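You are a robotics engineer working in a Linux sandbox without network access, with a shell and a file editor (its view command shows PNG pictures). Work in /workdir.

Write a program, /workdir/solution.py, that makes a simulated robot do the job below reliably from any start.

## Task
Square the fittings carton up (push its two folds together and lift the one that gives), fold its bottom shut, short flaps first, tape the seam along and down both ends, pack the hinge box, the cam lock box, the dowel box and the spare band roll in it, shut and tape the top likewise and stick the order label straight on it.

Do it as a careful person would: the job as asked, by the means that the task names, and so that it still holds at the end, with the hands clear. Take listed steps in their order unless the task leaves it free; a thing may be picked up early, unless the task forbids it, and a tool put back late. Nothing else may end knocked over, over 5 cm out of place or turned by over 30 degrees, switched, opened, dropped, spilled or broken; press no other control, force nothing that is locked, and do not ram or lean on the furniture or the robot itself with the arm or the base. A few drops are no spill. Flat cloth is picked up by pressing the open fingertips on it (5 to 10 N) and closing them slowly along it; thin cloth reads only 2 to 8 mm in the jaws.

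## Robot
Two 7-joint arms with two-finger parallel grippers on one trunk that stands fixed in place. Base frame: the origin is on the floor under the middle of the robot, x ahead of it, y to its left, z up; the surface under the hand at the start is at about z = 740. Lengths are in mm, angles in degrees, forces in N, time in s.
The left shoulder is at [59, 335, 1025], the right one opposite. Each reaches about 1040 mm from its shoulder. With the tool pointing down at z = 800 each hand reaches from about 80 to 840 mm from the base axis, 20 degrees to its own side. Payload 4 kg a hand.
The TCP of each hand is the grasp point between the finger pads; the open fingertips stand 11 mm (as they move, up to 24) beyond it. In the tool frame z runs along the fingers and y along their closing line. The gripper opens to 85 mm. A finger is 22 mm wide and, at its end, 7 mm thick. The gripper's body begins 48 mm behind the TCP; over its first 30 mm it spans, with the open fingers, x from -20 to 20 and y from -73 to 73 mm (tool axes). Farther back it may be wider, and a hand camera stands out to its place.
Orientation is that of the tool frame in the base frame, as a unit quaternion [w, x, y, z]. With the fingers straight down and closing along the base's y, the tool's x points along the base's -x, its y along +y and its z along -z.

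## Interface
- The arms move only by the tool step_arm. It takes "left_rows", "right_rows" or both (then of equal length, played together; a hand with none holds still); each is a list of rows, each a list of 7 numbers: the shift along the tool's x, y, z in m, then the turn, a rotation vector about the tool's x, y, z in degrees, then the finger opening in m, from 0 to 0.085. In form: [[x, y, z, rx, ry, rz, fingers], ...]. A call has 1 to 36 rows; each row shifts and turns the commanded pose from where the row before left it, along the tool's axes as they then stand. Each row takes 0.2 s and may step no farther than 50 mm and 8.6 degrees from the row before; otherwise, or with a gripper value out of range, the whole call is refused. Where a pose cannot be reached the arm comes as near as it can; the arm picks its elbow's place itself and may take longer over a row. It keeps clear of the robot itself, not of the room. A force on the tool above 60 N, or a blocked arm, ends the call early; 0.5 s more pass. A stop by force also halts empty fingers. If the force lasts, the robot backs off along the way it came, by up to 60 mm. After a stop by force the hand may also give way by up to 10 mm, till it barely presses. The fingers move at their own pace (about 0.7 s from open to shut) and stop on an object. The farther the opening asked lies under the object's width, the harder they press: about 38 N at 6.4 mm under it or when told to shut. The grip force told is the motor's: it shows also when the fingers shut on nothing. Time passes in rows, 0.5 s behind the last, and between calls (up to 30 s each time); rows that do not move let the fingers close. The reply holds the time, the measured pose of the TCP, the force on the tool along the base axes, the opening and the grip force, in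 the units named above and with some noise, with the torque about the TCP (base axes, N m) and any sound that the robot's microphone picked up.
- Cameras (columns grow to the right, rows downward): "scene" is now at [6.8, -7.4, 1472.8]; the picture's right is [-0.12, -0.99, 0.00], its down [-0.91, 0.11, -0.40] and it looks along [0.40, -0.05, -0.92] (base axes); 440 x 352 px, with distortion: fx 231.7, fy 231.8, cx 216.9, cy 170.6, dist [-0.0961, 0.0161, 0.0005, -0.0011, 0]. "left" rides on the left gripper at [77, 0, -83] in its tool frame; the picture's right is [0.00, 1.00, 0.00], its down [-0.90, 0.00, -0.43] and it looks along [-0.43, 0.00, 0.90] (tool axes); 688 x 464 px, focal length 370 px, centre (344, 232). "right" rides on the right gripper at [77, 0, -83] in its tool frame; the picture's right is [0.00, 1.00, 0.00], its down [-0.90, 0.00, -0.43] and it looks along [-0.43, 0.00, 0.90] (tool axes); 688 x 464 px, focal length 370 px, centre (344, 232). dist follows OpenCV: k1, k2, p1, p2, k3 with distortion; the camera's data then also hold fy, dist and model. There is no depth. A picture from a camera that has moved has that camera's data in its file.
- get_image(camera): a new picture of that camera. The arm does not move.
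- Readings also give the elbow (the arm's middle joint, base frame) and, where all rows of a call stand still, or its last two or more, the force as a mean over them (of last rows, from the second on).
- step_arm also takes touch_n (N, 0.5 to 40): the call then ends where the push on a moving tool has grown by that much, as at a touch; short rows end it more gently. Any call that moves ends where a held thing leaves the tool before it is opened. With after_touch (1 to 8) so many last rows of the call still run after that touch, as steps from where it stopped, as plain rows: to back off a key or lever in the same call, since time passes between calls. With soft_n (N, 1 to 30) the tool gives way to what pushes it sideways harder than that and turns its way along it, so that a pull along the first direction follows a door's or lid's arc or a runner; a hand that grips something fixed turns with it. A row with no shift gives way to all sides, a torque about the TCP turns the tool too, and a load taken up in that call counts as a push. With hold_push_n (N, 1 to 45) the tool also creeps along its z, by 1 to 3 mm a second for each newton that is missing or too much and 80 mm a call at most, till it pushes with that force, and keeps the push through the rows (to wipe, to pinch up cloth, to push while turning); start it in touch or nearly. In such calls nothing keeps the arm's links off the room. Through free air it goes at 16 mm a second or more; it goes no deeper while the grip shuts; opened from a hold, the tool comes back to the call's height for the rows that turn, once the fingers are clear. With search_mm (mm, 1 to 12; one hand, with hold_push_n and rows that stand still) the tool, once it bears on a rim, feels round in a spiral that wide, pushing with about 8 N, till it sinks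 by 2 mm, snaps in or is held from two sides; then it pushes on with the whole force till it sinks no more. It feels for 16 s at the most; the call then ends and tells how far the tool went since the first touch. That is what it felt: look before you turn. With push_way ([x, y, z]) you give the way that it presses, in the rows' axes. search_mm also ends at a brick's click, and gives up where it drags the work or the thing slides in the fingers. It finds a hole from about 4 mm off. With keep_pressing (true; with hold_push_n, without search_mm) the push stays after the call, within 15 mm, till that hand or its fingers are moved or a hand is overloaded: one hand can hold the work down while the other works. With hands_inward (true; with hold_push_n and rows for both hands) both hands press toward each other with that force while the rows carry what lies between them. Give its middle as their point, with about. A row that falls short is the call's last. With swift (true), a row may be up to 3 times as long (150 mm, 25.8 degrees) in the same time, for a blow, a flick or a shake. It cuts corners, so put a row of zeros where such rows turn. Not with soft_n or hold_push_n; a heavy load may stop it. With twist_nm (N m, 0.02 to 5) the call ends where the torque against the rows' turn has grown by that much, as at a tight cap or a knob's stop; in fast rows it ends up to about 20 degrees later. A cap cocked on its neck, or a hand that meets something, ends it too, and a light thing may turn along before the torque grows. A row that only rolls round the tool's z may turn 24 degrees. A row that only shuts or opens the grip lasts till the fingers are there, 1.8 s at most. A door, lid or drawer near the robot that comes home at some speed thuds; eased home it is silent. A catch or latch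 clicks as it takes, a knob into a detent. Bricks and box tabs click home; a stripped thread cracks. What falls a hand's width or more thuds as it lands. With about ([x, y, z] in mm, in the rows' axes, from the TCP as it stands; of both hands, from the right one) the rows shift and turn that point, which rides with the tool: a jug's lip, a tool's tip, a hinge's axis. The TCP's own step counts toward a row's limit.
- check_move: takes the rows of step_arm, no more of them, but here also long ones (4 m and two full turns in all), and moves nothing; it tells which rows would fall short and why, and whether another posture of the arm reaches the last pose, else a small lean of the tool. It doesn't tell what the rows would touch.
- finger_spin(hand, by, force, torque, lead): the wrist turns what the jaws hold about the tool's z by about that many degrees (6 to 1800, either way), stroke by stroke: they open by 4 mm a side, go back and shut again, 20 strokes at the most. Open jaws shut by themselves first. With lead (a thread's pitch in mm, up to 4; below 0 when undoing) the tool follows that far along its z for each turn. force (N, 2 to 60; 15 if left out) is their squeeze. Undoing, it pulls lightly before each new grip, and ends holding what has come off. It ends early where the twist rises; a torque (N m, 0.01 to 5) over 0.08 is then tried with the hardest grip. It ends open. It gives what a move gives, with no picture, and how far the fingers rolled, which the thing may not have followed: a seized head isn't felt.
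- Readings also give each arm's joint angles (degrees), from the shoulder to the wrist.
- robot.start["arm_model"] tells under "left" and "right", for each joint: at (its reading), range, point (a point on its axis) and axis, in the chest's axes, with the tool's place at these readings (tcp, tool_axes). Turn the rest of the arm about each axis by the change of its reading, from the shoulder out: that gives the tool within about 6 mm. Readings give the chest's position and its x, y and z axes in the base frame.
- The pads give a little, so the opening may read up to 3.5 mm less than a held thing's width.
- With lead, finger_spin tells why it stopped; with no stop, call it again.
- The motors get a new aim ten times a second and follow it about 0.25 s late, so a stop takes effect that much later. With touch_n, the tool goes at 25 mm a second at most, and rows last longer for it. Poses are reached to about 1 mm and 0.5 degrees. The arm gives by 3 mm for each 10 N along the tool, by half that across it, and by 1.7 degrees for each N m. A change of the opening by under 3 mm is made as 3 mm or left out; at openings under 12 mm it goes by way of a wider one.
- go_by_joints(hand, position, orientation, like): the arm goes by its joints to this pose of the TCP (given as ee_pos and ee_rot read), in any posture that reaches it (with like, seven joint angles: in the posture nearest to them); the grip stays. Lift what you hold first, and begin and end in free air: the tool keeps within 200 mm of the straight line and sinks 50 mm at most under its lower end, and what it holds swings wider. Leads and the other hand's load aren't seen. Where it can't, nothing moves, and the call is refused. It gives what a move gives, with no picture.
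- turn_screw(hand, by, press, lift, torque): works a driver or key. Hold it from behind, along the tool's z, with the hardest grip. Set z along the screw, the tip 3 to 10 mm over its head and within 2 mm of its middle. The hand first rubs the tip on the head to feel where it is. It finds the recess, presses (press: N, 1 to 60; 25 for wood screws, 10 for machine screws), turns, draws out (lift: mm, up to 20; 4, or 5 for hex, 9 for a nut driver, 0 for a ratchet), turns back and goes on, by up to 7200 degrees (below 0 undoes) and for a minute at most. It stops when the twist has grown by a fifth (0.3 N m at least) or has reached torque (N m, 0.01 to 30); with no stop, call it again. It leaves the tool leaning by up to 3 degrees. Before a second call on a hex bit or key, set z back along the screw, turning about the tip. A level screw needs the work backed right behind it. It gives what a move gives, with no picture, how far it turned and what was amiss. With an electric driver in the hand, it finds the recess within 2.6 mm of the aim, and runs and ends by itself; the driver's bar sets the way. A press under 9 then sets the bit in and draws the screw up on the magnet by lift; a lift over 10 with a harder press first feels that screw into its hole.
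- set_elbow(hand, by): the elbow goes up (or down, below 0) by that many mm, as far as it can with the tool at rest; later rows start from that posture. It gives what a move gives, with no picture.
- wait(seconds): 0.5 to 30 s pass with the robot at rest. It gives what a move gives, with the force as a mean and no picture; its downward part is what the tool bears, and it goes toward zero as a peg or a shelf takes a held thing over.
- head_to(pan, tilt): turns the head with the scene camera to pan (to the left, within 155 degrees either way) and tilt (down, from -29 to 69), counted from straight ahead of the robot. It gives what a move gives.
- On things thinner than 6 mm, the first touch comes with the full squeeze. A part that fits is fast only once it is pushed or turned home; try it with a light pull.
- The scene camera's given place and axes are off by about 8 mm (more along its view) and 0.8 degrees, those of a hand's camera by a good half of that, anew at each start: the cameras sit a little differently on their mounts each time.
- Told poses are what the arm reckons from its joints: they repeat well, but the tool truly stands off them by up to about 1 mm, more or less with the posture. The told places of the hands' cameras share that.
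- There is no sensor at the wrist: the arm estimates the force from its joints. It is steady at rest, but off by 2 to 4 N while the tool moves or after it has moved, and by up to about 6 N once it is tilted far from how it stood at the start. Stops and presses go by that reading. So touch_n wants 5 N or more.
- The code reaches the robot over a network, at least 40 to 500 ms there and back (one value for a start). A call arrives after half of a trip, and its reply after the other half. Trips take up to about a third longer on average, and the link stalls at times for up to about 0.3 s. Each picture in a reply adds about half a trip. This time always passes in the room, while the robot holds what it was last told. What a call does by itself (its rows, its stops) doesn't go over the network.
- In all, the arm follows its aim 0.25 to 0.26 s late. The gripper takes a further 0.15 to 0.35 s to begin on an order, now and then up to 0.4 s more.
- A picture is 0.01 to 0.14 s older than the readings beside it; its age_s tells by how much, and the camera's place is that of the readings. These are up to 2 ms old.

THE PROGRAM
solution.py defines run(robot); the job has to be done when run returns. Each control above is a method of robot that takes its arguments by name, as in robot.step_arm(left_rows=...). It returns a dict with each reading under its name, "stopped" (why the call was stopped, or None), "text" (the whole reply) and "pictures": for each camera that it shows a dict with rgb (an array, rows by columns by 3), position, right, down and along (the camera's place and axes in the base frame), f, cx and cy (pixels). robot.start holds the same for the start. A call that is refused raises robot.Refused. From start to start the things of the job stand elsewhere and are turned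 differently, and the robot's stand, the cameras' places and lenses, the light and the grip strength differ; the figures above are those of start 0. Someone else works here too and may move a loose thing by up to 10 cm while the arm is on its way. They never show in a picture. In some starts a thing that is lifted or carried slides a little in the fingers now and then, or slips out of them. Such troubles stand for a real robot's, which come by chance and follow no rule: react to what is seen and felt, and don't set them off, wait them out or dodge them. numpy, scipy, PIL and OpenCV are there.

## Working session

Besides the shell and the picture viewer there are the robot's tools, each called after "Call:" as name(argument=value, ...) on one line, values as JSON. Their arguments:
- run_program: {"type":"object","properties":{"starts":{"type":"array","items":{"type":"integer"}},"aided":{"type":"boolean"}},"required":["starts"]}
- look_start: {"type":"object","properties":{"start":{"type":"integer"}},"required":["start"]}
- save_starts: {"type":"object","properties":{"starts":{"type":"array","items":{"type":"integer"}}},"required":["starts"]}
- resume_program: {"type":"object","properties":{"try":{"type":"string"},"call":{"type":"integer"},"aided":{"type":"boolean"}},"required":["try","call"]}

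Start 0 reads:
time_s: 0.0
left_ee_pos: [474.8, 264.8, 1073.5]
left_ee_rot: [0.0, 0.001, 1.0, 0.0]
left_wrist_force: [0.0, 0.0, 0.0]
left_wrist_torque: [0.0, 0.0, 0.0]
left_opening: 85.3
left_grip_force: 0.1
left_joint angles: [-14.0, 17.9, -31.8, 82.9, 9.4, 81.9, 162.2]
left_elbow: [181.0, 366.9, 1426.2]
right_ee_pos: [427.7, -168.7, 1068.3]
right_ee_rot: [0.0, 0.001, 1.0, 0.0]
right_wrist_force: [0.0, 0.0, 0.0]
right_wrist_torque: [0.0, 0.0, 0.0]
right_opening: 85.3
right_grip_force: 0.1
right_joint angles: [-9.6, 17.8, -45.3, 86.7, 12.8, 80.7, 143.6]
right_elbow: [181.1, -358.1, 1427.0]
chest position: [0.0, 0.0, 1024.9]
chest axes: [[1.0, -0.0004, 0.0], [0.0004, 1.0, 0.0], [0.0, 0.0, 1.0]]
head pan, tilt: [-6.7, 66.3]
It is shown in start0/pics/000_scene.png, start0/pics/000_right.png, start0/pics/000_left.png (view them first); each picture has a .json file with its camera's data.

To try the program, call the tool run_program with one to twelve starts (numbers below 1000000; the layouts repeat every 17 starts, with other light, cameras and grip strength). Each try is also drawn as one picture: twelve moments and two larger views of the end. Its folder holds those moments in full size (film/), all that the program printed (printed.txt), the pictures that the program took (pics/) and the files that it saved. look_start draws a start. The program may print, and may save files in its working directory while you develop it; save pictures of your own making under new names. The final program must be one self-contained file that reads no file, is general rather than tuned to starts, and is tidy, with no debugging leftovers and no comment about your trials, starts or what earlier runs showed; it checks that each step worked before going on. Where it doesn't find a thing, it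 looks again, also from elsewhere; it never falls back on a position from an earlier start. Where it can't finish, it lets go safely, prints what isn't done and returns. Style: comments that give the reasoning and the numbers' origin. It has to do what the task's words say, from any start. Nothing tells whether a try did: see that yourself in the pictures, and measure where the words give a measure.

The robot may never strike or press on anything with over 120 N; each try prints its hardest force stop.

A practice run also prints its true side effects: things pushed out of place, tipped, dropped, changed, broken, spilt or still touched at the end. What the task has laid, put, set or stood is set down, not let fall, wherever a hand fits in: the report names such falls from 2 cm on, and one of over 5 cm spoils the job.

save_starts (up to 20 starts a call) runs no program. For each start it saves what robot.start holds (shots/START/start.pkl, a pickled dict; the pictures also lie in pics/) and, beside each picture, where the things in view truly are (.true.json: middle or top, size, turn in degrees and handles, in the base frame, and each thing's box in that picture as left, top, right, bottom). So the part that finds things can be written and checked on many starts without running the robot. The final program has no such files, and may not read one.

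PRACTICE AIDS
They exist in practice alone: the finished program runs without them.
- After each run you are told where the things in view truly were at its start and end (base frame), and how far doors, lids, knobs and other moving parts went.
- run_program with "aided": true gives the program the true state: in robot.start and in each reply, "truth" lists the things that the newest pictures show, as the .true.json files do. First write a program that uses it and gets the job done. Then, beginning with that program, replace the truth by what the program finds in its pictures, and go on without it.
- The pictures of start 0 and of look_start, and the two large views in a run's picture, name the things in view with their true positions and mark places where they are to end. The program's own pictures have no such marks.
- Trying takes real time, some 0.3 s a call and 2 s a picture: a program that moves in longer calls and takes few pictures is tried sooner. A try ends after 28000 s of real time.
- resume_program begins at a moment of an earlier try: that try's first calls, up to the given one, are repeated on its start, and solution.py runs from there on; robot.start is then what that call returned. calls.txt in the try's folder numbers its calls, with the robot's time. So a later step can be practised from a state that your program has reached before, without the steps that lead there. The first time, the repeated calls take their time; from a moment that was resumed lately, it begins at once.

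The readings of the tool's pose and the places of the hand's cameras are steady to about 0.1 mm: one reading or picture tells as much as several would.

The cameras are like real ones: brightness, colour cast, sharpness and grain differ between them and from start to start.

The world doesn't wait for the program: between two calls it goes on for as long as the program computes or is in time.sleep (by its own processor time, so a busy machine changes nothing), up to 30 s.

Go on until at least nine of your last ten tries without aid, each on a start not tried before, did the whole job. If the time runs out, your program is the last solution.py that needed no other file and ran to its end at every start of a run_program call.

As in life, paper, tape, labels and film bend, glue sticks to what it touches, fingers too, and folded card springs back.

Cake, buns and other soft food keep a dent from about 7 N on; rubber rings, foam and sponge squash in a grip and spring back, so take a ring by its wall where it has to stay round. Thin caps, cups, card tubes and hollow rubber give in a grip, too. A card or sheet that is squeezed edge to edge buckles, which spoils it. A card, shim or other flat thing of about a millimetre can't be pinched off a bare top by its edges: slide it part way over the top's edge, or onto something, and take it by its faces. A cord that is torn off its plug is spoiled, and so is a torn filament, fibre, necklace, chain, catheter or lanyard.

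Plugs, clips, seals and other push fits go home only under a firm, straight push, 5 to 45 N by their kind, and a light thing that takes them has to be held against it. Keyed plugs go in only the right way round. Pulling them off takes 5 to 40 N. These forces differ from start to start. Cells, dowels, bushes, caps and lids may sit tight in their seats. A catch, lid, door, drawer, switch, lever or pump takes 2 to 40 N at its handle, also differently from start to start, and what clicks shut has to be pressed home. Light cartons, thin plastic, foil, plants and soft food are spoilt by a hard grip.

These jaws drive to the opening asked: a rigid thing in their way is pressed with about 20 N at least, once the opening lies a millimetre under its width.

```bash
cd /workdir; ls -laR . | head -50; cat start0/pics/*.json; nproc; free -g; python3 -c "import cv2, scipy, numpy; print(cv2.__version__, scipy.__version__, numpy.__version__)"
```

```text
.:
total 16
drwxr-xr-x  4 agent agent 4096 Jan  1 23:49 .
drwxr-xr-x 22 root  root  4096 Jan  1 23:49 ..
drwxr-xr-x  2 agent agent 4096 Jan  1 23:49 pics
drwxr-xr-x  3 agent agent 4096 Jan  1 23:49 start0

./pics:
total 8
drwxr-xr-x 2 agent agent 4096 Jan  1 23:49 .
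drwxr-xr-x 4 agent agent 4096 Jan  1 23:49 ..

./start0:
total 12
drwxr-xr-x 3 agent agent 4096 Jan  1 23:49 .
drwxr-xr-x 4 agent agent 4096 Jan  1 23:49 ..
drwxr-xr-x 2 agent agent 4096 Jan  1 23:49 pics

./start0/pics:
total 1168
drwxr-xr-x 2 agent agent   4096 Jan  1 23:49 .
drwxr-xr-x 3 agent agent   4096 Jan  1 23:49 ..
-rw-r--r-- 1 agent agent    194 Jan  1  1970 000_left.json
-rw-r--r-- 1 agent agent 499612 Jan  1  1970 000_left.png
-rw-r--r-- 1 agent agent    195 Jan  1  1970 000_right.json
-rw-r--r-- 1 agent agent 453133 Jan  1  1970 000_right.png
-rw-r--r-- 1 agent agent    272 Jan  1  1970 000_scene.json
-rw-r--r-- 1 agent agent 220010 Jan  1  1970 000_scene.png
{"position": [398.5, 263.2, 1156.3], "right": [0.0016, 1.0, 0.0002], "down": [0.9029, -0.0016, 0.4299], "along": [0.4299, -0.0005, -0.9029], "f": 370.1, "cx": 344.0, "cy": 232.0, "age_s": 0.043}{"position": [350.8, -168.4, 1152.5], "right": [0.0016, 1.0, -0.0003], "down": [0.9023, -0.0012, 0.4312], "along": [0.4312, -0.001, -0.9023], "f": 370.1, "cx": 344.0, "cy": 232.0, "age_s": 0.027}{"position": [6.8, -7.4, 1472.8], "right": [-0.1174, -0.9931, 0.0], "down": [-0.9094, 0.1075, -0.4018], "along": [0.399, -0.0472, -0.9157], "f": 231.7, "cx": 216.9, "cy": 170.6, "fy": 231.8, "dist": [-0.0961, 0.0161, 0.0005, -0.0011, 0], "model": "radial", "age_s": 0.029}2
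               total        used        free      shared  buff/cache   available
Mem:               3           0           3           0           0           3
Swap:              0           0           0
4.12.0 1.16.1 2.3.5
```

View /workdir/start0/pics/000_scene.png

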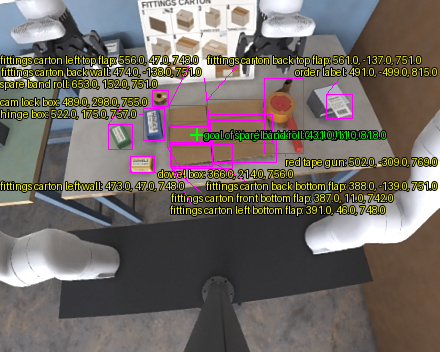

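View /workdir/start0/pics/000_right.png

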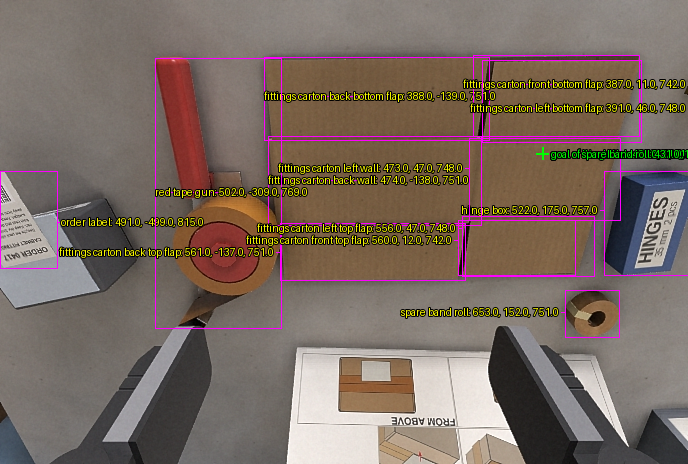

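View /workdir/start0/pics/000_left.png

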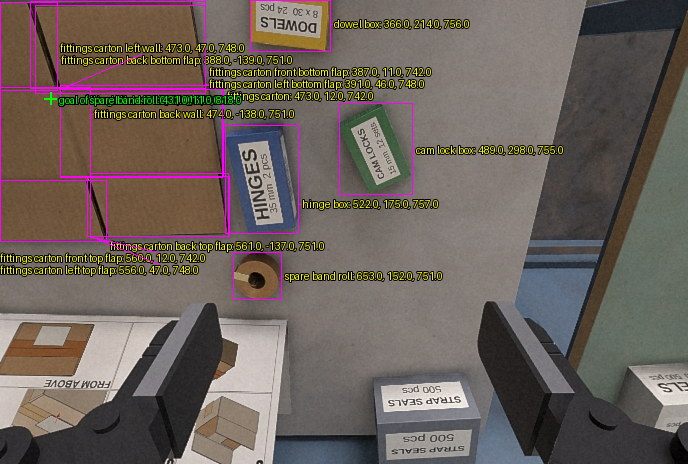

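Call:
save_starts(starts=[0,1,2,3,4,5,6,7,8,9,10,11,12,13,14,15,16])

```text
shots/0: start.pkl, pics/000_scene.true.json, pics/000_right.true.json, pics/000_left.true.json
shots/1: start.pkl, pics/000_scene.true.json, pics/000_right.true.json, pics/000_left.true.json
shots/2: start.pkl, pics/000_scene.true.json, pics/000_right.true.json, pics/000_left.true.json
shots/3: start.pkl, pics/000_scene.true.json, pics/000_right.true.json, pics/000_left.true.json
shots/4: start.pkl, pics/000_scene.true.json, pics/000_right.true.json, pics/000_left.true.json
shots/5: start.pkl, pics/000_scene.true.json, pics/000_right.true.json, pics/000_left.true.json
shots/6: start.pkl, pics/000_scene.true.json, pics/000_right.true.json, pics/000_left.true.json
shots/7: start.pkl, pics/000_scene.true.json, pics/000_right.true.json, pics/000_left.true.json
shots/8: start.pkl, pics/000_scene.true.json, pics/000_right.true.json, pics/000_left.true.json
shots/9: start.pkl, pics/000_scene.true.json, pics/000_right.true.json, pics/000_left.true.json
shots/10: start.pkl, pics/000_scene.true.json, pics/000_right.true.json, pics/000_left.true.json
shots/11: start.pkl, pics/000_scene.true.json, pics/000_right.true.json, pics/000_left.true.json
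shots/12: start.pkl, pics/000_scene.true.json, pics/000_right.true.json, pics/000_left.true.json
shots/13: start.pkl, pics/000_scene.true.json, pics/000_right.true.json, pics/000_left.true.json
shots/14: start.pkl, pics/000_scene.true.json, pics/000_right.true.json, pics/000_left.true.json
shots/15: start.pkl, pics/000_scene.true.json, pics/000_right.true.json, pics/000_left.true.json
shots/16: start.pkl, pics/000_scene.true.json, pics/000_right.true.json, pics/000_left.true.json
```

```bash
cd /workdir; ls shots/0 shots/0/pics; cat shots/0/pics/000_scene.true.json; echo; python3 -c "
import pickle
s=pickle.load(open('shots/0/start.pkl','rb'))
for k,v in s.items():
    if k=='pictures':
        for c,p in v.items(): print(c,{a:(b if a!='rgb' else b.shape) for a,b in p.items()})
    else: print(k,v)
"
```

```text
shots/0:
pics
start.pkl

shots/0/pics:
000_left.json
000_left.png
000_left.true.json
000_right.json
000_right.png
000_right.true.json
000_scene.json
000_scene.png
000_scene.true.json
{"time_s": 0.0, "things": [{"name": "fittings carton", "centre": [473.0, 12.0, 742.0], "size": [220.0, 96.0, 4.0], "yaw": -90.0, "tilt": 0, "foot_top_z": [740.0, 743.0]}, {"name": "hinge box", "centre": [522.0, 175.0, 757.0], "size": [110.0, 55.0, 35.0], "yaw": -174.0, "tilt": 0, "foot_top_z": [740.0, 775.0], "box": [143, 108, 164, 140]}, {"name": "fittings carton inside", "top": [431.0, 11.0, 818.0], "size": [208.0, 138.0], "yaw": -90.0}, {"name": "cam lock box", "centre": [489.0, 298.0, 755.0], "size": [80.0, 50.0, 30.0], "yaw": -155.0, "tilt": 0, "foot_top_z": [740.0, 770.0], "box": [108, 124, 132, 149]}, {"name": "dowel box", "centre": [366.0, 214.0, 756.0], "size": [70.0, 45.0, 32.0], "yaw": -96.0, "tilt": 0, "foot_top_z": [740.0, 772.0], "box": [130, 156, 154, 172]}, {"name":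 "spare band roll", "centre": [653.0, 152.0, 751.0], "size": [55.0, 57.0, 22.0], "yaw": -107.0, "tilt": 0, "foot_top_z": [740.0, 762.0], "box": [152, 90, 168, 106]}, {"name": "order label", "centre": [491.0, -499.0, 815.0], "size": [60.0, 90.0, 0.0], "yaw": -77.0, "tilt": 0, "foot_top_z": [814.0, 816.0], "box": [326, 94, 352, 118]}, {"name": "fittings carton back bottom flap", "centre": [388.0, -139.0, 751.0], "handles": [[359.0, -175.0, 751.0]], "moves": "turns", "axis": [0.01, -1.0, 0.0], "pivot": [426.0, -138.0, 751.0], "now": 0.0, "shut_open": [90.0, 0.0], "box": [212, 136, 276, 162]}, {"name": "fittings carton back wall", "centre": [474.0, -138.0, 751.0], "moves": "turns", "axis": [-1.0, -0.01, 0.0], "pivot": [475.0, -248.0, 749.0], "now": 178.0, "shut_open": [90.0, 0.0], "box": [208, 114, 272, 143]}, {"name": "red tape gun", "centre": [502.0, -309.0, 769.0], "size": [307.0, 125.0, 58.0], "yaw": 0.0, "tilt": 0, "foot_top_z": [740.0, 798.0], "handles": [[409.0, -327.0, 769.0]], "box": [264, 78, 303, 153]}, {"name": "fittings carton back top flap", "centre": [561.0, -137.0, 751.0], "handles": [[590.0, -137.0, 751.0]], "moves": "turns", "axis": [-0.01, 1.0, 0.0], "pivot": [523.0, -138.0, 751.0], "now": 0.0, "shut_open": [90.0, 0.0], "box": [207, 99, 265, 120]}, {"name": "fittings carton front bottom flap", "centre": [387.0, 11.0, 742.0], "handles": [[357.0, 47.0, 742.0]], "moves": "turns", "axis": [-0.01, 1.0, 0.0], "pivot": [425.0, 11.0, 742.0], "now": 0.0, "shut_open": [90.0, 0.0], "box": [171, 144, 232, 168]}, {"name": "fittings carton left bottom flap", "centre": [391.0, 46.0, 748.0], "handles": [[361.0, 22.0, 749.0]], "moves": "turns", "axis": [0.01, -1.0, 0.03], "pivot": [429.0, 47.0, 748.0], "now": 0.0, "shut_open": [90.0, 0.0], "box": [170, 142, 212, 166]}, {"name":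 "fittings carton left wall", "centre": [473.0, 47.0, 748.0], "moves": "turns", "axis": [-1.0, -0.01, 0.0], "pivot": [474.0, -28.0, 749.0], "now": 2.0, "shut_open": [90.0, 0.0], "box": [167, 121, 210, 147]}, {"name": "fittings carton front top flap", "centre": [560.0, 12.0, 742.0], "handles": [[589.0, 13.0, 742.0]], "moves": "turns", "axis": [0.01, -1.0, 0.0], "pivot": [521.0, 12.0, 742.0], "now": 0.0, "shut_open": [90.0, 0.0]}, {"name": "fittings carton left top flap", "centre": [556.0, 47.0, 748.0], "handles": [[585.0, 48.0, 748.0]], "moves": "turns", "axis": [-0.01, 1.0, -0.03], "pivot": [517.0, 47.0, 748.0], "now": 0.0, "shut_open": [90.0, 0.0], "box": [169, 105, 207, 126]}]}
stopped None
text time_s: 0.0
left_ee_pos: [474.8, 264.8, 1073.5]
left_ee_rot: [0.0, 0.001, 1.0, 0.0]
left_wrist_force: [0.0, 0.0, 0.0]
left_wrist_torque: [0.0, 0.0, 0.0]
left_opening: 85.3
left_grip_force: 0.1
left_joint angles: [-14.0, 17.9, -31.8, 82.9, 9.4, 81.9, 162.2]
left_elbow: [181.0, 366.9, 1426.2]
right_ee_pos: [427.7, -168.7, 1068.3]
right_ee_rot: [0.0, 0.001, 1.0, 0.0]
right_wrist_force: [0.0, 0.0, 0.0]
right_wrist_torque: [0.0, 0.0, 0.0]
right_opening: 85.3
right_grip_force: 0.1
right_joint angles: [-9.6, 17.8, -45.3, 86.7, 12.8, 80.7, 143.6]
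right_elbow: [181.1, -358.1, 1427.0]
chest position: [0.0, 0.0, 1024.9]
chest axes: [[1.0, -0.0004, 0.0], [0.0004, 1.0, 0.0], [0.0, 0.0, 1.0]]
head pan, tilt: [-6.7, 66.3]
time_s 0.0
left_ee_pos [474.8, 264.8, 1073.5]
left_ee_rot [0.0, 0.001, 1.0, 0.0]
left_wrist_force [0.0, 0.0, 0.0]
left_wrist_torque [0.0, 0.0, 0.0]
left_opening 85.3
left_grip_force 0.1
left_joint angles [-14.0, 17.9, -31.8, 82.9, 9.4, 81.9, 162.2]
left_elbow [181.0, 366.9, 1426.2]
right_ee_pos [427.7, -168.7, 1068.3]
right_ee_rot [0.0, 0.001, 1.0, 0.0]
right_wrist_force [0.0, 0.0, 0.0]
right_wrist_torque [0.0, 0.0, 0.0]
right_opening 85.3
right_grip_force 0.1
right_joint angles [-9.6, 17.8, -45.3, 86.7, 12.8, 80.7, 143.6]
right_elbow [181.1, -358.1, 1427.0]
chest position [0.0, 0.0, 1024.9]
chest axes [[1.0, -0.0004, 0.0], [0.0004, 1.0, 0.0], [0.0, 0.0, 1.0]]
head pan, tilt [-6.7, 66.3]
scene {'position': array([   6.8,   -7.4, 1472.8]), 'right': array([-0.1174, -0.9931,  0.    ]), 'down': array([-0.9094,  0.1075, -0.4018]), 'along': array([ 0.399 , -0.0472, -0.9157]), 'f': 231.7, 'cx': 216.9, 'cy': 170.6, 'fy': 231.8, 'dist': array([-0.0961,  0.0161,  0.0005, -0.0011,  0.    ]), 'model': 'radial', 'age_s': 0.029, 'rgb': (352, 440, 3)}
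right {'position': array([ 350.8, -168.4, 1152.5]), 'right': array([ 1.6e-03,  1.0e+00, -3.0e-04]), 'down': array([ 0.9023, -0.0012,  0.4312]), 'along': array([ 0.4312, -0.001 , -0.9023]), 'f': 370.1, 'cx': 344.0, 'cy': 232.0, 'age_s': 0.027, 'rgb': (464, 688, 3)}
left {'position': array([ 398.5,  263.2, 1156.3]), 'right': array([1.6e-03, 1.0e+00, 2.0e-04]), 'down': array([ 0.9029, -0.0016,  0.4299]), 'along': array([ 4.299e-01, -5.000e-04, -9.029e-01]), 'f': 370.1, 'cx': 344.0, 'cy': 232.0, 'age_s': 0.043, 'rgb': (464, 688, 3)}
arm_model {'left': {'at': [-14.02, 17.85, -31.81, 82.92, 9.4, 81.92, 162.18], 'range': [[-175.0, 175.0], [-126.0, 126.0], [-175.0, 175.0], [2.0, 145.0], [-175.0, 175.0], [-117.0, 117.0], [-175.0, 175.0]], 'point': [[60.0, 330.0, -128.4], [58.7, 335.2, 0.0], [119.7, 357.0, 200.3], [180.5, 366.6, 401.5], [375.1, 297.3, 373.1], [474.9, 264.9, 358.2], [474.7, 264.8, 190.7]], 'axis': [[0.0, 0.0, -1.0], [-0.2423, 0.9702, 0.0], [0.2974, 0.0743, 0.9518], [0.2808, 0.9461, -0.1616], [0.9422, -0.3038, -0.1412], [0.3069, 0.9518, 0.0001], [-0.0006, 0.0003, -1.0]], 'slides': [False, False, False, False, False, False, False], 'tcp': [474.6, 264.8, 48.7], 'tool_axes': [[-1.0, 0.0009, 0.0006], [0.0009, 1.0, 0.0003], [-0.0006, 0.0003, -1.0]]}, 'right': {'at': [-9.57, 17.82, -45.26, 86.73, 12.76, 80.72, 143.58], 'range': [[-175.0, 175.0], [-126.0, 126.0], [-175.0, 175.0], [2.0, 145.0], [-175.0, 175.0], [-117.0, 117.0], [-175.0, 175.0]], 'point': [[60.0, -330.0, -128.4], [59.1, -335.3, 0.0], [121.5, -352.3, 200.3], [181.5, -357.9, 402.0], [343.7, -230.7, 369.8], [427.8, -168.6, 352.8], [427.8, -168.5, 185.3]], 'axis': [[0.0, 0.0, 1.0], [0.1663, 0.9861, 0.0], [-0.3018, 0.0509, -0.952], [-0.5498, 0.8065, 0.2174], [-0.7948, -0.5852, 0.1608], [-0.593, 0.8052, -0.0006],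 [-0.0007, 0.0002, 1.0]], 'slides': [False, False, False, False, False, False, False], 'tcp': [427.9, -168.5, 43.3], 'tool_axes': [[-1.0, 0.0008, -0.0007], [0.0008, 1.0, -0.0002], [0.0007, -0.0002, -1.0]]}}
```

```bash
cd /workdir; mkdir -p v; cat > summ.py <<'E'
import json,glob,pickle
for s in range(17):
    th={}
    for c in ['scene','right','left']:
        for t in json.load(open(f'shots/{s}/pics/000_{c}.true.json'))['things']:
            th[t['name']]=t
    st=pickle.load(open(f'shots/{s}/start.pkl','rb'))
    print('---',s, st['left_ee_pos'],st['right_ee_pos'],st['chest position'],st['head pan, tilt'])
    for n in ['fittings carton','fittings carton inside','red tape gun','order label','hinge box','cam lock box','dowel box','spare band roll']:
        t=th.get(n)
        if t: print('  ',n,t.get('centre',t.get('top')),t['size'],t['yaw'],t.get('foot_top_z'),t.get('handles',''))
    print('  ',[ (n[16:],t.get('now'),t['pivot']) for n,t in th.items() if 'wall' in n])
    print('  ',[n for n in th if 'carton' not in n and n not in ['red tape gun','order label','hinge box','cam lock box','dowel box','spare band roll']])
E
python3 summ.py
python3 -c "
from PIL import Image
W=Image.new('RGB',(440*4,352*5))
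for s in range(17):
    W.paste(Image.open(f'shots/{s}/pics/000_scene.png'),(440*(s%4),352*(s//4)))
W.save('v/all.png')"
```

```text
--- 0 [474.8, 264.8, 1073.5] [427.7, -168.7, 1068.3] [0.0, 0.0, 1024.9] [-6.7, 66.3]
   fittings carton [473.0, 12.0, 742.0] [220.0, 96.0, 4.0] -90.0 [740.0, 743.0] 
   fittings carton inside [431.0, 11.0, 818.0] [208.0, 138.0] -90.0 None 
   red tape gun [502.0, -309.0, 769.0] [307.0, 125.0, 58.0] 0.0 [740.0, 798.0] [[409.0, -327.0, 769.0]]
   order label [491.0, -499.0, 815.0] [60.0, 90.0, 0.0] -77.0 [814.0, 816.0] 
   hinge box [522.0, 175.0, 757.0] [110.0, 55.0, 35.0] -174.0 [740.0, 775.0] 
   cam lock box [489.0, 298.0, 755.0] [80.0, 50.0, 30.0] -155.0 [740.0, 770.0] 
   dowel box [366.0, 214.0, 756.0] [70.0, 45.0, 32.0] -96.0 [740.0, 772.0] 
   spare band roll [653.0, 152.0, 751.0] [55.0, 57.0, 22.0] -107.0 [740.0, 762.0] 
   [('back wall', 178.0, [475.0, -248.0, 749.0]), ('left wall', 2.0, [474.0, -28.0, 749.0])]
   []
--- 1 [505.5, 475.3, 977.8] [374.6, -36.8, 1070.1] [-0.1, 0.0, 1024.8] [5.1, 52.5]
   fittings carton [520.0, 139.0, 742.0] [220.0, 96.0, 4.0] -33.0 [740.0, 743.0] 
   fittings carton inside [497.0, 104.0, 818.0] [208.0, 138.0] -33.0 None 
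   red tape gun [557.0, -135.0, 769.0] [307.0, 125.0, 58.0] 7.0 [740.0, 798.0] [[466.0, -164.0, 769.0]]
   order label [489.0, -318.0, 815.0] [60.0, 90.0, 0.0] -114.0 [814.0, 816.0] 
   hinge box [747.0, 512.0, 757.0] [110.0, 55.0, 35.0] 147.0 [740.0, 775.0] 
   cam lock box [571.0, 311.0, 755.0] [80.0, 50.0, 30.0] 144.0 [740.0, 770.0] 
   dowel box [563.0, 412.0, 756.0] [70.0, 45.0, 32.0] -104.0 [740.0, 772.0] 
   spare band roll [613.0, 569.0, 751.0] [55.0, 57.0, 22.0] 129.0 [740.0, 762.0] 
   [('left wall', 2.0, [553.0, 117.0, 749.0]), ('back wall', 178.0, [738.0, -2.0, 749.0])]
   []
--- 2 [525.5, 538.7, 981.0] [374.7, -28.7, 1028.9] [0.0, 0.1, 1025.0] [1.9, 41.9]
   fittings carton [661.0, 174.0, 742.0] [220.0, 96.0, 4.0] -95.0 [740.0, 743.0] 
   fittings carton inside [619.0, 178.0, 818.0] [208.0, 138.0] -95.0 None 
   red tape gun [650.0, -158.0, 769.0] [307.0, 125.0, 58.0] -7.0 [740.0, 798.0] [[555.0, -165.0, 769.0]]
   order label [584.0, -328.0, 815.0] [60.0, 90.0, 0.0] -91.0 [814.0, 816.0] 
   hinge box [649.0, 375.0, 757.0] [110.0, 55.0, 35.0] -96.0 [740.0, 775.0] 
   cam lock box [791.0, 460.0, 755.0] [80.0, 50.0, 30.0] 112.0 [740.0, 770.0] 
   dowel box [611.0, 512.0, 756.0] [70.0, 45.0, 32.0] -57.0 [740.0, 772.0] 
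   spare band roll [550.0, 367.0, 751.0] [55.0, 57.0, 22.0] 25.0 [740.0, 762.0] 
   [('back wall', 178.0, [640.0, -85.0, 749.0]), ('left wall', 2.0, [658.0, 135.0, 749.0])]
   []
--- 3 [492.0, 372.9, 997.5] [458.0, -45.1, 989.4] [-0.1, -0.1, 1024.8] [0.5, 53.9]
   fittings carton [543.0, 94.0, 742.0] [220.0, 96.0, 4.0] -115.0 [740.0, 743.0] 
   fittings carton inside [505.0, 112.0, 818.0] [208.0, 138.0] -115.0 None 
   red tape gun [568.0, -270.0, 769.0] [307.0, 125.0, 58.0] 15.0 [740.0, 798.0] [[482.0, -311.0, 769.0]]
   order label [438.0, -446.0, 815.0] [60.0, 90.0, 0.0] -92.0 [814.0, 816.0] 
   hinge box [621.0, 279.0, 757.0] [110.0, 55.0, 35.0] -155.0 [740.0, 775.0] 
   cam lock box [577.0, 385.0, 755.0] [80.0, 50.0, 30.0] 93.0 [740.0, 770.0] 
   dowel box [428.0, 321.0, 756.0] [70.0, 45.0, 32.0] -18.0 [740.0, 772.0] 
   spare band roll [471.0, 446.0, 751.0] [55.0, 57.0, 22.0] -24.0 [740.0, 762.0] 
   [('back wall', 178.0, [434.0, -142.0, 749.0]), ('left wall', 2.0, [526.0, 58.0, 749.0])]
   []
--- 4 [522.6, 541.2, 991.8] [375.9, -1.7, 1026.6] [-0.0, 0.1, 1024.6] [15.0, 44.3]
   fittings carton [629.0, 211.0, 742.0] [220.0, 96.0, 4.0] -83.0 [740.0, 743.0] 
   fittings carton inside [587.0, 206.0, 818.0] [208.0, 138.0] -83.0 None 
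   order label [643.0, -290.0, 815.0] [60.0, 90.0, 0.0] -121.0 [814.0, 816.0] 
   hinge box [844.0, 366.0, 757.0] [110.0, 55.0, 35.0] -37.0 [740.0, 775.0] 
   cam lock box [747.0, 531.0, 755.0] [80.0, 50.0, 30.0] 127.0 [740.0, 770.0] 
   dowel box [624.0, 387.0, 756.0] [70.0, 45.0, 32.0] -2.0 [740.0, 772.0] 
   spare band roll [651.0, 558.0, 751.0] [55.0, 57.0, 22.0] 14.0 [740.0, 762.0] 
   [('back wall', 178.0, [660.0, -47.0, 749.0]), ('left wall', 2.0, [634.0, 172.0, 749.0])]
   []
--- 5 [462.4, 284.9, 1024.1] [456.3, -54.9, 1003.4] [-0.0, 0.1, 1024.8] [-2.1, 54.1]
   fittings carton [515.0, 65.0, 742.0] [220.0, 96.0, 4.0] -90.0 [740.0, 743.0] 
   fittings carton inside [473.0, 65.0, 818.0] [208.0, 138.0] -90.0 None 
   red tape gun [538.0, -295.0, 769.0] [307.0, 125.0, 58.0] 0.0 [740.0, 798.0] [[445.0, -312.0, 769.0]]
   order label [552.0, -450.0, 815.0] [60.0, 90.0, 0.0] -90.0 [814.0, 816.0] 
   hinge box [670.0, 341.0, 757.0] [110.0, 55.0, 35.0] -20.0 [740.0, 775.0] 
   cam lock box [541.0, 293.0, 755.0] [80.0, 50.0, 30.0] 177.0 [740.0, 770.0] 
   dowel box [457.0, 289.0, 756.0] [70.0, 45.0, 32.0] 104.0 [740.0, 772.0] 
   spare band roll [473.0, 387.0, 751.0] [55.0, 57.0, 22.0] -56.0 [740.0, 762.0] 
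   [('back wall', 178.0, [515.0, -195.0, 749.0]), ('left wall', 2.0, [515.0, 25.0, 749.0])]
   []
--- 6 [435.7, 325.4, 1071.1] [376.4, -1.4, 1076.6] [-0.1, 0.0, 1024.9] [6.1, 49.4]
   fittings carton [622.0, 161.0, 742.0] [220.0, 96.0, 4.0] -85.0 [740.0, 743.0] 
   fittings carton inside [581.0, 158.0, 818.0] [208.0, 138.0] -85.0 None 
   red tape gun [610.0, -174.0, 769.0] [307.0, 125.0, 58.0] 5.0 [740.0, 798.0] [[519.0, -200.0, 769.0]]
   order label [542.0, -347.0, 815.0] [60.0, 90.0, 0.0] -100.0 [814.0, 816.0] 
   hinge box [733.0, 573.0, 757.0] [110.0, 55.0, 35.0] -28.0 [740.0, 775.0] 
   cam lock box [801.0, 186.0, 755.0] [80.0, 50.0, 30.0] 51.0 [740.0, 770.0] 
   dowel box [619.0, 356.0, 756.0] [70.0, 45.0, 32.0] -68.0 [740.0, 772.0] 
   spare band roll [515.0, 408.0, 751.0] [55.0, 57.0, 22.0] 169.0 [740.0, 762.0] 
   [('left wall', 2.0, [626.0, 121.0, 749.0]), ('back wall', 178.0, [644.0, -98.0, 749.0])]
   []
--- 7 [532.7, 396.0, 981.2] [374.2, -34.3, 1010.9] [-0.2, 0.1, 1024.8] [-0.2, 50.2]
   fittings carton [572.0, 152.0, 742.0] [220.0, 96.0, 4.0] -93.0 [740.0, 743.0] 
   fittings carton inside [530.0, 154.0, 818.0] [208.0, 138.0] -93.0 None 
   red tape gun [618.0, -245.0, 769.0] [307.0, 125.0, 58.0] 0.0 [740.0, 798.0] [[524.0, -262.0, 769.0]]
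   order label [546.0, -393.0, 815.0] [60.0, 90.0, 0.0] -82.0 [814.0, 816.0] 
   hinge box [675.0, 403.0, 757.0] [110.0, 55.0, 35.0] -143.0 [740.0, 775.0] 
   cam lock box [534.0, 429.0, 755.0] [80.0, 50.0, 30.0] 67.0 [740.0, 770.0] 
   dowel box [538.0, 318.0, 756.0] [70.0, 45.0, 32.0] 161.0 [740.0, 772.0] 
   spare band roll [861.0, 281.0, 751.0] [55.0, 57.0, 22.0] 56.0 [740.0, 762.0] 
   [('left wall', 2.0, [570.0, 112.0, 749.0]), ('back wall', 178.0, [558.0, -107.0, 749.0])]
   []
--- 8 [498.2, 217.6, 1004.7] [514.4, -174.6, 995.1] [-0.1, -0.1, 1024.8] [-8.8, 54.8]
   fittings carton [502.0, 29.0, 742.0] [220.0, 96.0, 4.0] -82.0 [740.0, 743.0] 
   fittings carton inside [460.0, 23.0, 818.0] [208.0, 138.0] -82.0 None 
   red tape gun [590.0, -280.0, 769.0] [307.0, 125.0, 58.0] 2.0 [740.0, 798.0] [[497.0, -300.0, 769.0]]
   order label [568.0, -467.0, 815.0] [60.0, 90.0, 0.0] -111.0 [814.0, 816.0] 
   hinge box [740.0, 222.0, 757.0] [110.0, 55.0, 35.0] 64.0 [740.0, 775.0] 
   cam lock box [708.0, 51.0, 755.0] [80.0, 50.0, 30.0] 13.0 [740.0, 770.0] 
   dowel box [589.0, 316.0, 756.0] [70.0, 45.0, 32.0] -89.0 [740.0, 772.0] 
   spare band roll [452.0, 199.0, 751.0] [55.0, 57.0, 22.0] 42.0 [740.0, 762.0] 
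   [('back wall', 178.0, [537.0, -229.0, 749.0]), ('left wall', 2.0, [508.0, -11.0, 749.0])]
   []
--- 9 [512.4, 550.5, 976.2] [375.2, -25.5, 1073.4] [-0.0, 0.0, 1024.6] [10.0, 48.9]
   fittings carton [685.0, 230.0, 742.0] [220.0, 96.0, 4.0] -94.0 [740.0, 743.0] 
   fittings carton inside [643.0, 233.0, 818.0] [208.0, 138.0] -94.0 None 
   order label [733.0, -338.0, 815.0] [60.0, 90.0, 0.0] -76.0 [814.0, 816.0] 
   hinge box [732.0, 509.0, 757.0] [110.0, 55.0, 35.0] 8.0 [740.0, 775.0] 
   cam lock box [624.0, 459.0, 755.0] [80.0, 50.0, 30.0] -88.0 [740.0, 770.0] 
   dowel box [540.0, 439.0, 756.0] [70.0, 45.0, 32.0] -41.0 [740.0, 772.0] 
   spare band roll [541.0, 608.0, 751.0] [55.0, 57.0, 22.0] -155.0 [740.0, 762.0] 
   [('left wall', 2.0, [682.0, 191.0, 749.0])]
   []
--- 10 [486.6, 364.2, 1014.6] [450.2, -91.9, 1028.9] [-0.1, 0.2, 1024.8] [3.5, 52.6]
   fittings carton [565.0, 115.0, 742.0] [220.0, 96.0, 4.0] -90.0 [740.0, 743.0] 
   fittings carton inside [523.0, 115.0, 818.0] [208.0, 138.0] -90.0 None 
   red tape gun [588.0, -245.0, 769.0] [307.0, 125.0, 58.0] 0.0 [740.0, 798.0] [[495.0, -262.0, 769.0]]
   order label [602.0, -400.0, 815.0] [60.0, 90.0, 0.0] -90.0 [814.0, 816.0] 
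   hinge box [520.0, 476.0, 757.0] [110.0, 55.0, 35.0] -166.0 [740.0, 775.0] 
   cam lock box [757.0, 216.0, 755.0] [80.0, 50.0, 30.0] 80.0 [740.0, 770.0] 
   dowel box [703.0, 437.0, 756.0] [70.0, 45.0, 32.0] 179.0 [740.0, 772.0] 
   spare band roll [425.0, 279.0, 751.0] [55.0, 57.0, 22.0] -145.0 [740.0, 762.0] 
   [('back wall', 178.0, [565.0, -145.0, 749.0]), ('left wall', 2.0, [565.0, 75.0, 749.0])]
   []
--- 11 [484.5, 443.0, 1027.3] [452.7, -80.9, 1055.9] [-0.1, -0.2, 1024.7] [8.5, 48.1]
   fittings carton [631.0, 148.0, 742.0] [220.0, 96.0, 4.0] -89.0 [740.0, 743.0] 
   fittings carton inside [589.0, 148.0, 818.0] [208.0, 138.0] -89.0 None 
   red tape gun [647.0, -178.0, 769.0] [307.0, 125.0, 58.0] -4.0 [740.0, 798.0] [[552.0, -188.0, 769.0]]
   order label [698.0, -332.0, 815.0] [60.0, 90.0, 0.0] -94.0 [814.0, 816.0] 
   hinge box [779.0, 408.0, 757.0] [110.0, 55.0, 35.0] 142.0 [740.0, 775.0] 
   cam lock box [645.0, 463.0, 755.0] [80.0, 50.0, 30.0] -108.0 [740.0, 770.0] 
   dowel box [577.0, 328.0, 756.0] [70.0, 45.0, 32.0] 143.0 [740.0, 772.0] 
   spare band roll [497.0, 513.0, 751.0] [55.0, 57.0, 22.0] 25.0 [740.0, 762.0] 
   [('back wall', 178.0, [635.0, -112.0, 749.0]), ('left wall', 2.0, [631.0, 108.0, 749.0])]
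   []
--- 12 [506.2, 362.7, 1051.0] [373.3, -46.0, 1075.5] [0.1, 0.2, 1024.8] [1.7, 53.7]
   fittings carton [515.0, 65.0, 742.0] [220.0, 96.0, 4.0] -90.0 [740.0, 743.0] 
   fittings carton inside [473.0, 65.0, 818.0] [208.0, 138.0] -90.0 None 
   red tape gun [538.0, -295.0, 769.0] [307.0, 125.0, 58.0] 0.0 [740.0, 798.0] [[445.0, -312.0, 769.0]]
   order label [552.0, -450.0, 815.0] [60.0, 90.0, 0.0] -90.0 [814.0, 816.0] 
   hinge box [687.0, 256.0, 757.0] [110.0, 55.0, 35.0] 19.0 [740.0, 775.0] 
   cam lock box [399.0, 284.0, 755.0] [80.0, 50.0, 30.0] -126.0 [740.0, 770.0] 
   dowel box [501.0, 453.0, 756.0] [70.0, 45.0, 32.0] -93.0 [740.0, 772.0] 
   spare band roll [591.0, 345.0, 751.0] [55.0, 57.0, 22.0] -175.0 [740.0, 762.0] 
   [('back wall', 178.0, [515.0, -195.0, 749.0]), ('left wall', 2.0, [515.0, 25.0, 749.0])]
   []
--- 13 [523.2, 345.7, 1002.0] [456.3, -57.7, 999.8] [-0.1, 0.0, 1024.8] [-1.3, 51.6]
   fittings carton [662.0, 140.0, 742.0] [220.0, 96.0, 4.0] -75.0 [740.0, 743.0] 
   fittings carton inside [621.0, 129.0, 818.0] [208.0, 138.0] -75.0 None 
   red tape gun [608.0, -249.0, 769.0] [307.0, 125.0, 58.0] -7.0 [740.0, 798.0] [[513.0, -255.0, 769.0]]
   order label [675.0, -428.0, 815.0] [60.0, 90.0, 0.0] -95.0 [814.0, 816.0] 
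   hinge box [663.0, 331.0, 757.0] [110.0, 55.0, 35.0] 22.0 [740.0, 775.0] 
   cam lock box [483.0, 296.0, 755.0] [80.0, 50.0, 30.0] 66.0 [740.0, 770.0] 
   dowel box [502.0, 419.0, 756.0] [70.0, 45.0, 32.0] -105.0 [740.0, 772.0] 
   spare band roll [772.0, 479.0, 751.0] [55.0, 57.0, 22.0] -138.0 [740.0, 762.0] 
   [('left wall', 2.0, [672.0, 101.0, 749.0]), ('back wall', 178.0, [728.0, -111.0, 749.0])]
   []
--- 14 [555.2, 375.6, 996.5] [447.0, -106.9, 1053.7] [-0.0, 0.2, 1024.8] [0.1, 52.6]
   fittings carton [570.0, 76.0, 742.0] [220.0, 96.0, 4.0] -84.0 [740.0, 743.0] 
   fittings carton inside [528.0, 71.0, 818.0] [208.0, 138.0] -84.0 None 
   red tape gun [573.0, -271.0, 769.0] [307.0, 125.0, 58.0] -5.0 [740.0, 798.0] [[479.0, -280.0, 769.0]]
   order label [654.0, -426.0, 815.0] [60.0, 90.0, 0.0] -108.0 [814.0, 816.0] 
   hinge box [712.0, 394.0, 757.0] [110.0, 55.0, 35.0] -81.0 [740.0, 775.0] 
   cam lock box [598.0, 311.0, 755.0] [80.0, 50.0, 30.0] 38.0 [740.0, 770.0] 
   dowel box [488.0, 248.0, 756.0] [70.0, 45.0, 32.0] -120.0 [740.0, 772.0] 
   spare band roll [506.0, 470.0, 751.0] [55.0, 57.0, 22.0] -22.0 [740.0, 762.0] 
   [('back wall', 178.0, [596.0, -183.0, 749.0]), ('left wall', 2.0, [574.0, 36.0, 749.0])]
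   []
--- 15 [475.2, 263.7, 1009.5] [528.4, -127.9, 978.2] [-0.2, 0.0, 1024.7] [-6.7, 50.4]
   fittings carton [528.0, 55.0, 742.0] [220.0, 96.0, 4.0] -87.0 [740.0, 743.0] 
   fittings carton inside [485.0, 53.0, 818.0] [208.0, 138.0] -87.0 None 
   red tape gun [652.0, -331.0, 769.0] [307.0, 125.0, 58.0] 1.0 [740.0, 798.0] [[559.0, -351.0, 769.0]]
   order label [555.0, -514.0, 815.0] [60.0, 90.0, 0.0] -71.0 [814.0, 816.0] 
   hinge box [788.0, 189.0, 757.0] [110.0, 55.0, 35.0] 3.0 [740.0, 775.0] 
   cam lock box [637.0, 233.0, 755.0] [80.0, 50.0, 30.0] -61.0 [740.0, 770.0] 
   dowel box [769.0, 91.0, 756.0] [70.0, 45.0, 32.0] -174.0 [740.0, 772.0] 
   spare band roll [527.0, 336.0, 751.0] [55.0, 57.0, 22.0] 178.0 [740.0, 762.0] 
   [('back wall', 178.0, [541.0, -204.0, 749.0]), ('left wall', 2.0, [530.0, 15.0, 749.0])]
   []
--- 16 [444.3, 313.1, 1052.1] [452.1, -84.7, 1072.6] [-0.1, 0.0, 1024.7] [0.7, 56.0]
   fittings carton [468.0, 90.0, 742.0] [220.0, 96.0, 4.0] -96.0 [740.0, 743.0] 
   fittings carton inside [427.0, 95.0, 818.0] [208.0, 138.0] -96.0 None 
   red tape gun [539.0, -265.0, 769.0] [307.0, 125.0, 58.0] -6.0 [740.0, 798.0] [[444.0, -273.0, 769.0]]
   order label [472.0, -420.0, 815.0] [60.0, 90.0, 0.0] -97.0 [814.0, 816.0] 
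   hinge box [650.0, 325.0, 757.0] [110.0, 55.0, 35.0] 80.0 [740.0, 775.0] 
   cam lock box [494.0, 353.0, 755.0] [80.0, 50.0, 30.0] -93.0 [740.0, 770.0] 
   dowel box [401.0, 311.0, 756.0] [70.0, 45.0, 32.0] -26.0 [740.0, 772.0] 
   spare band roll [453.0, 476.0, 751.0] [55.0, 57.0, 22.0] 177.0 [740.0, 762.0] 
   [('back wall', 178.0, [442.0, -168.0, 749.0]), ('left wall', 2.0, [464.0, 51.0, 749.0])]
   []
```

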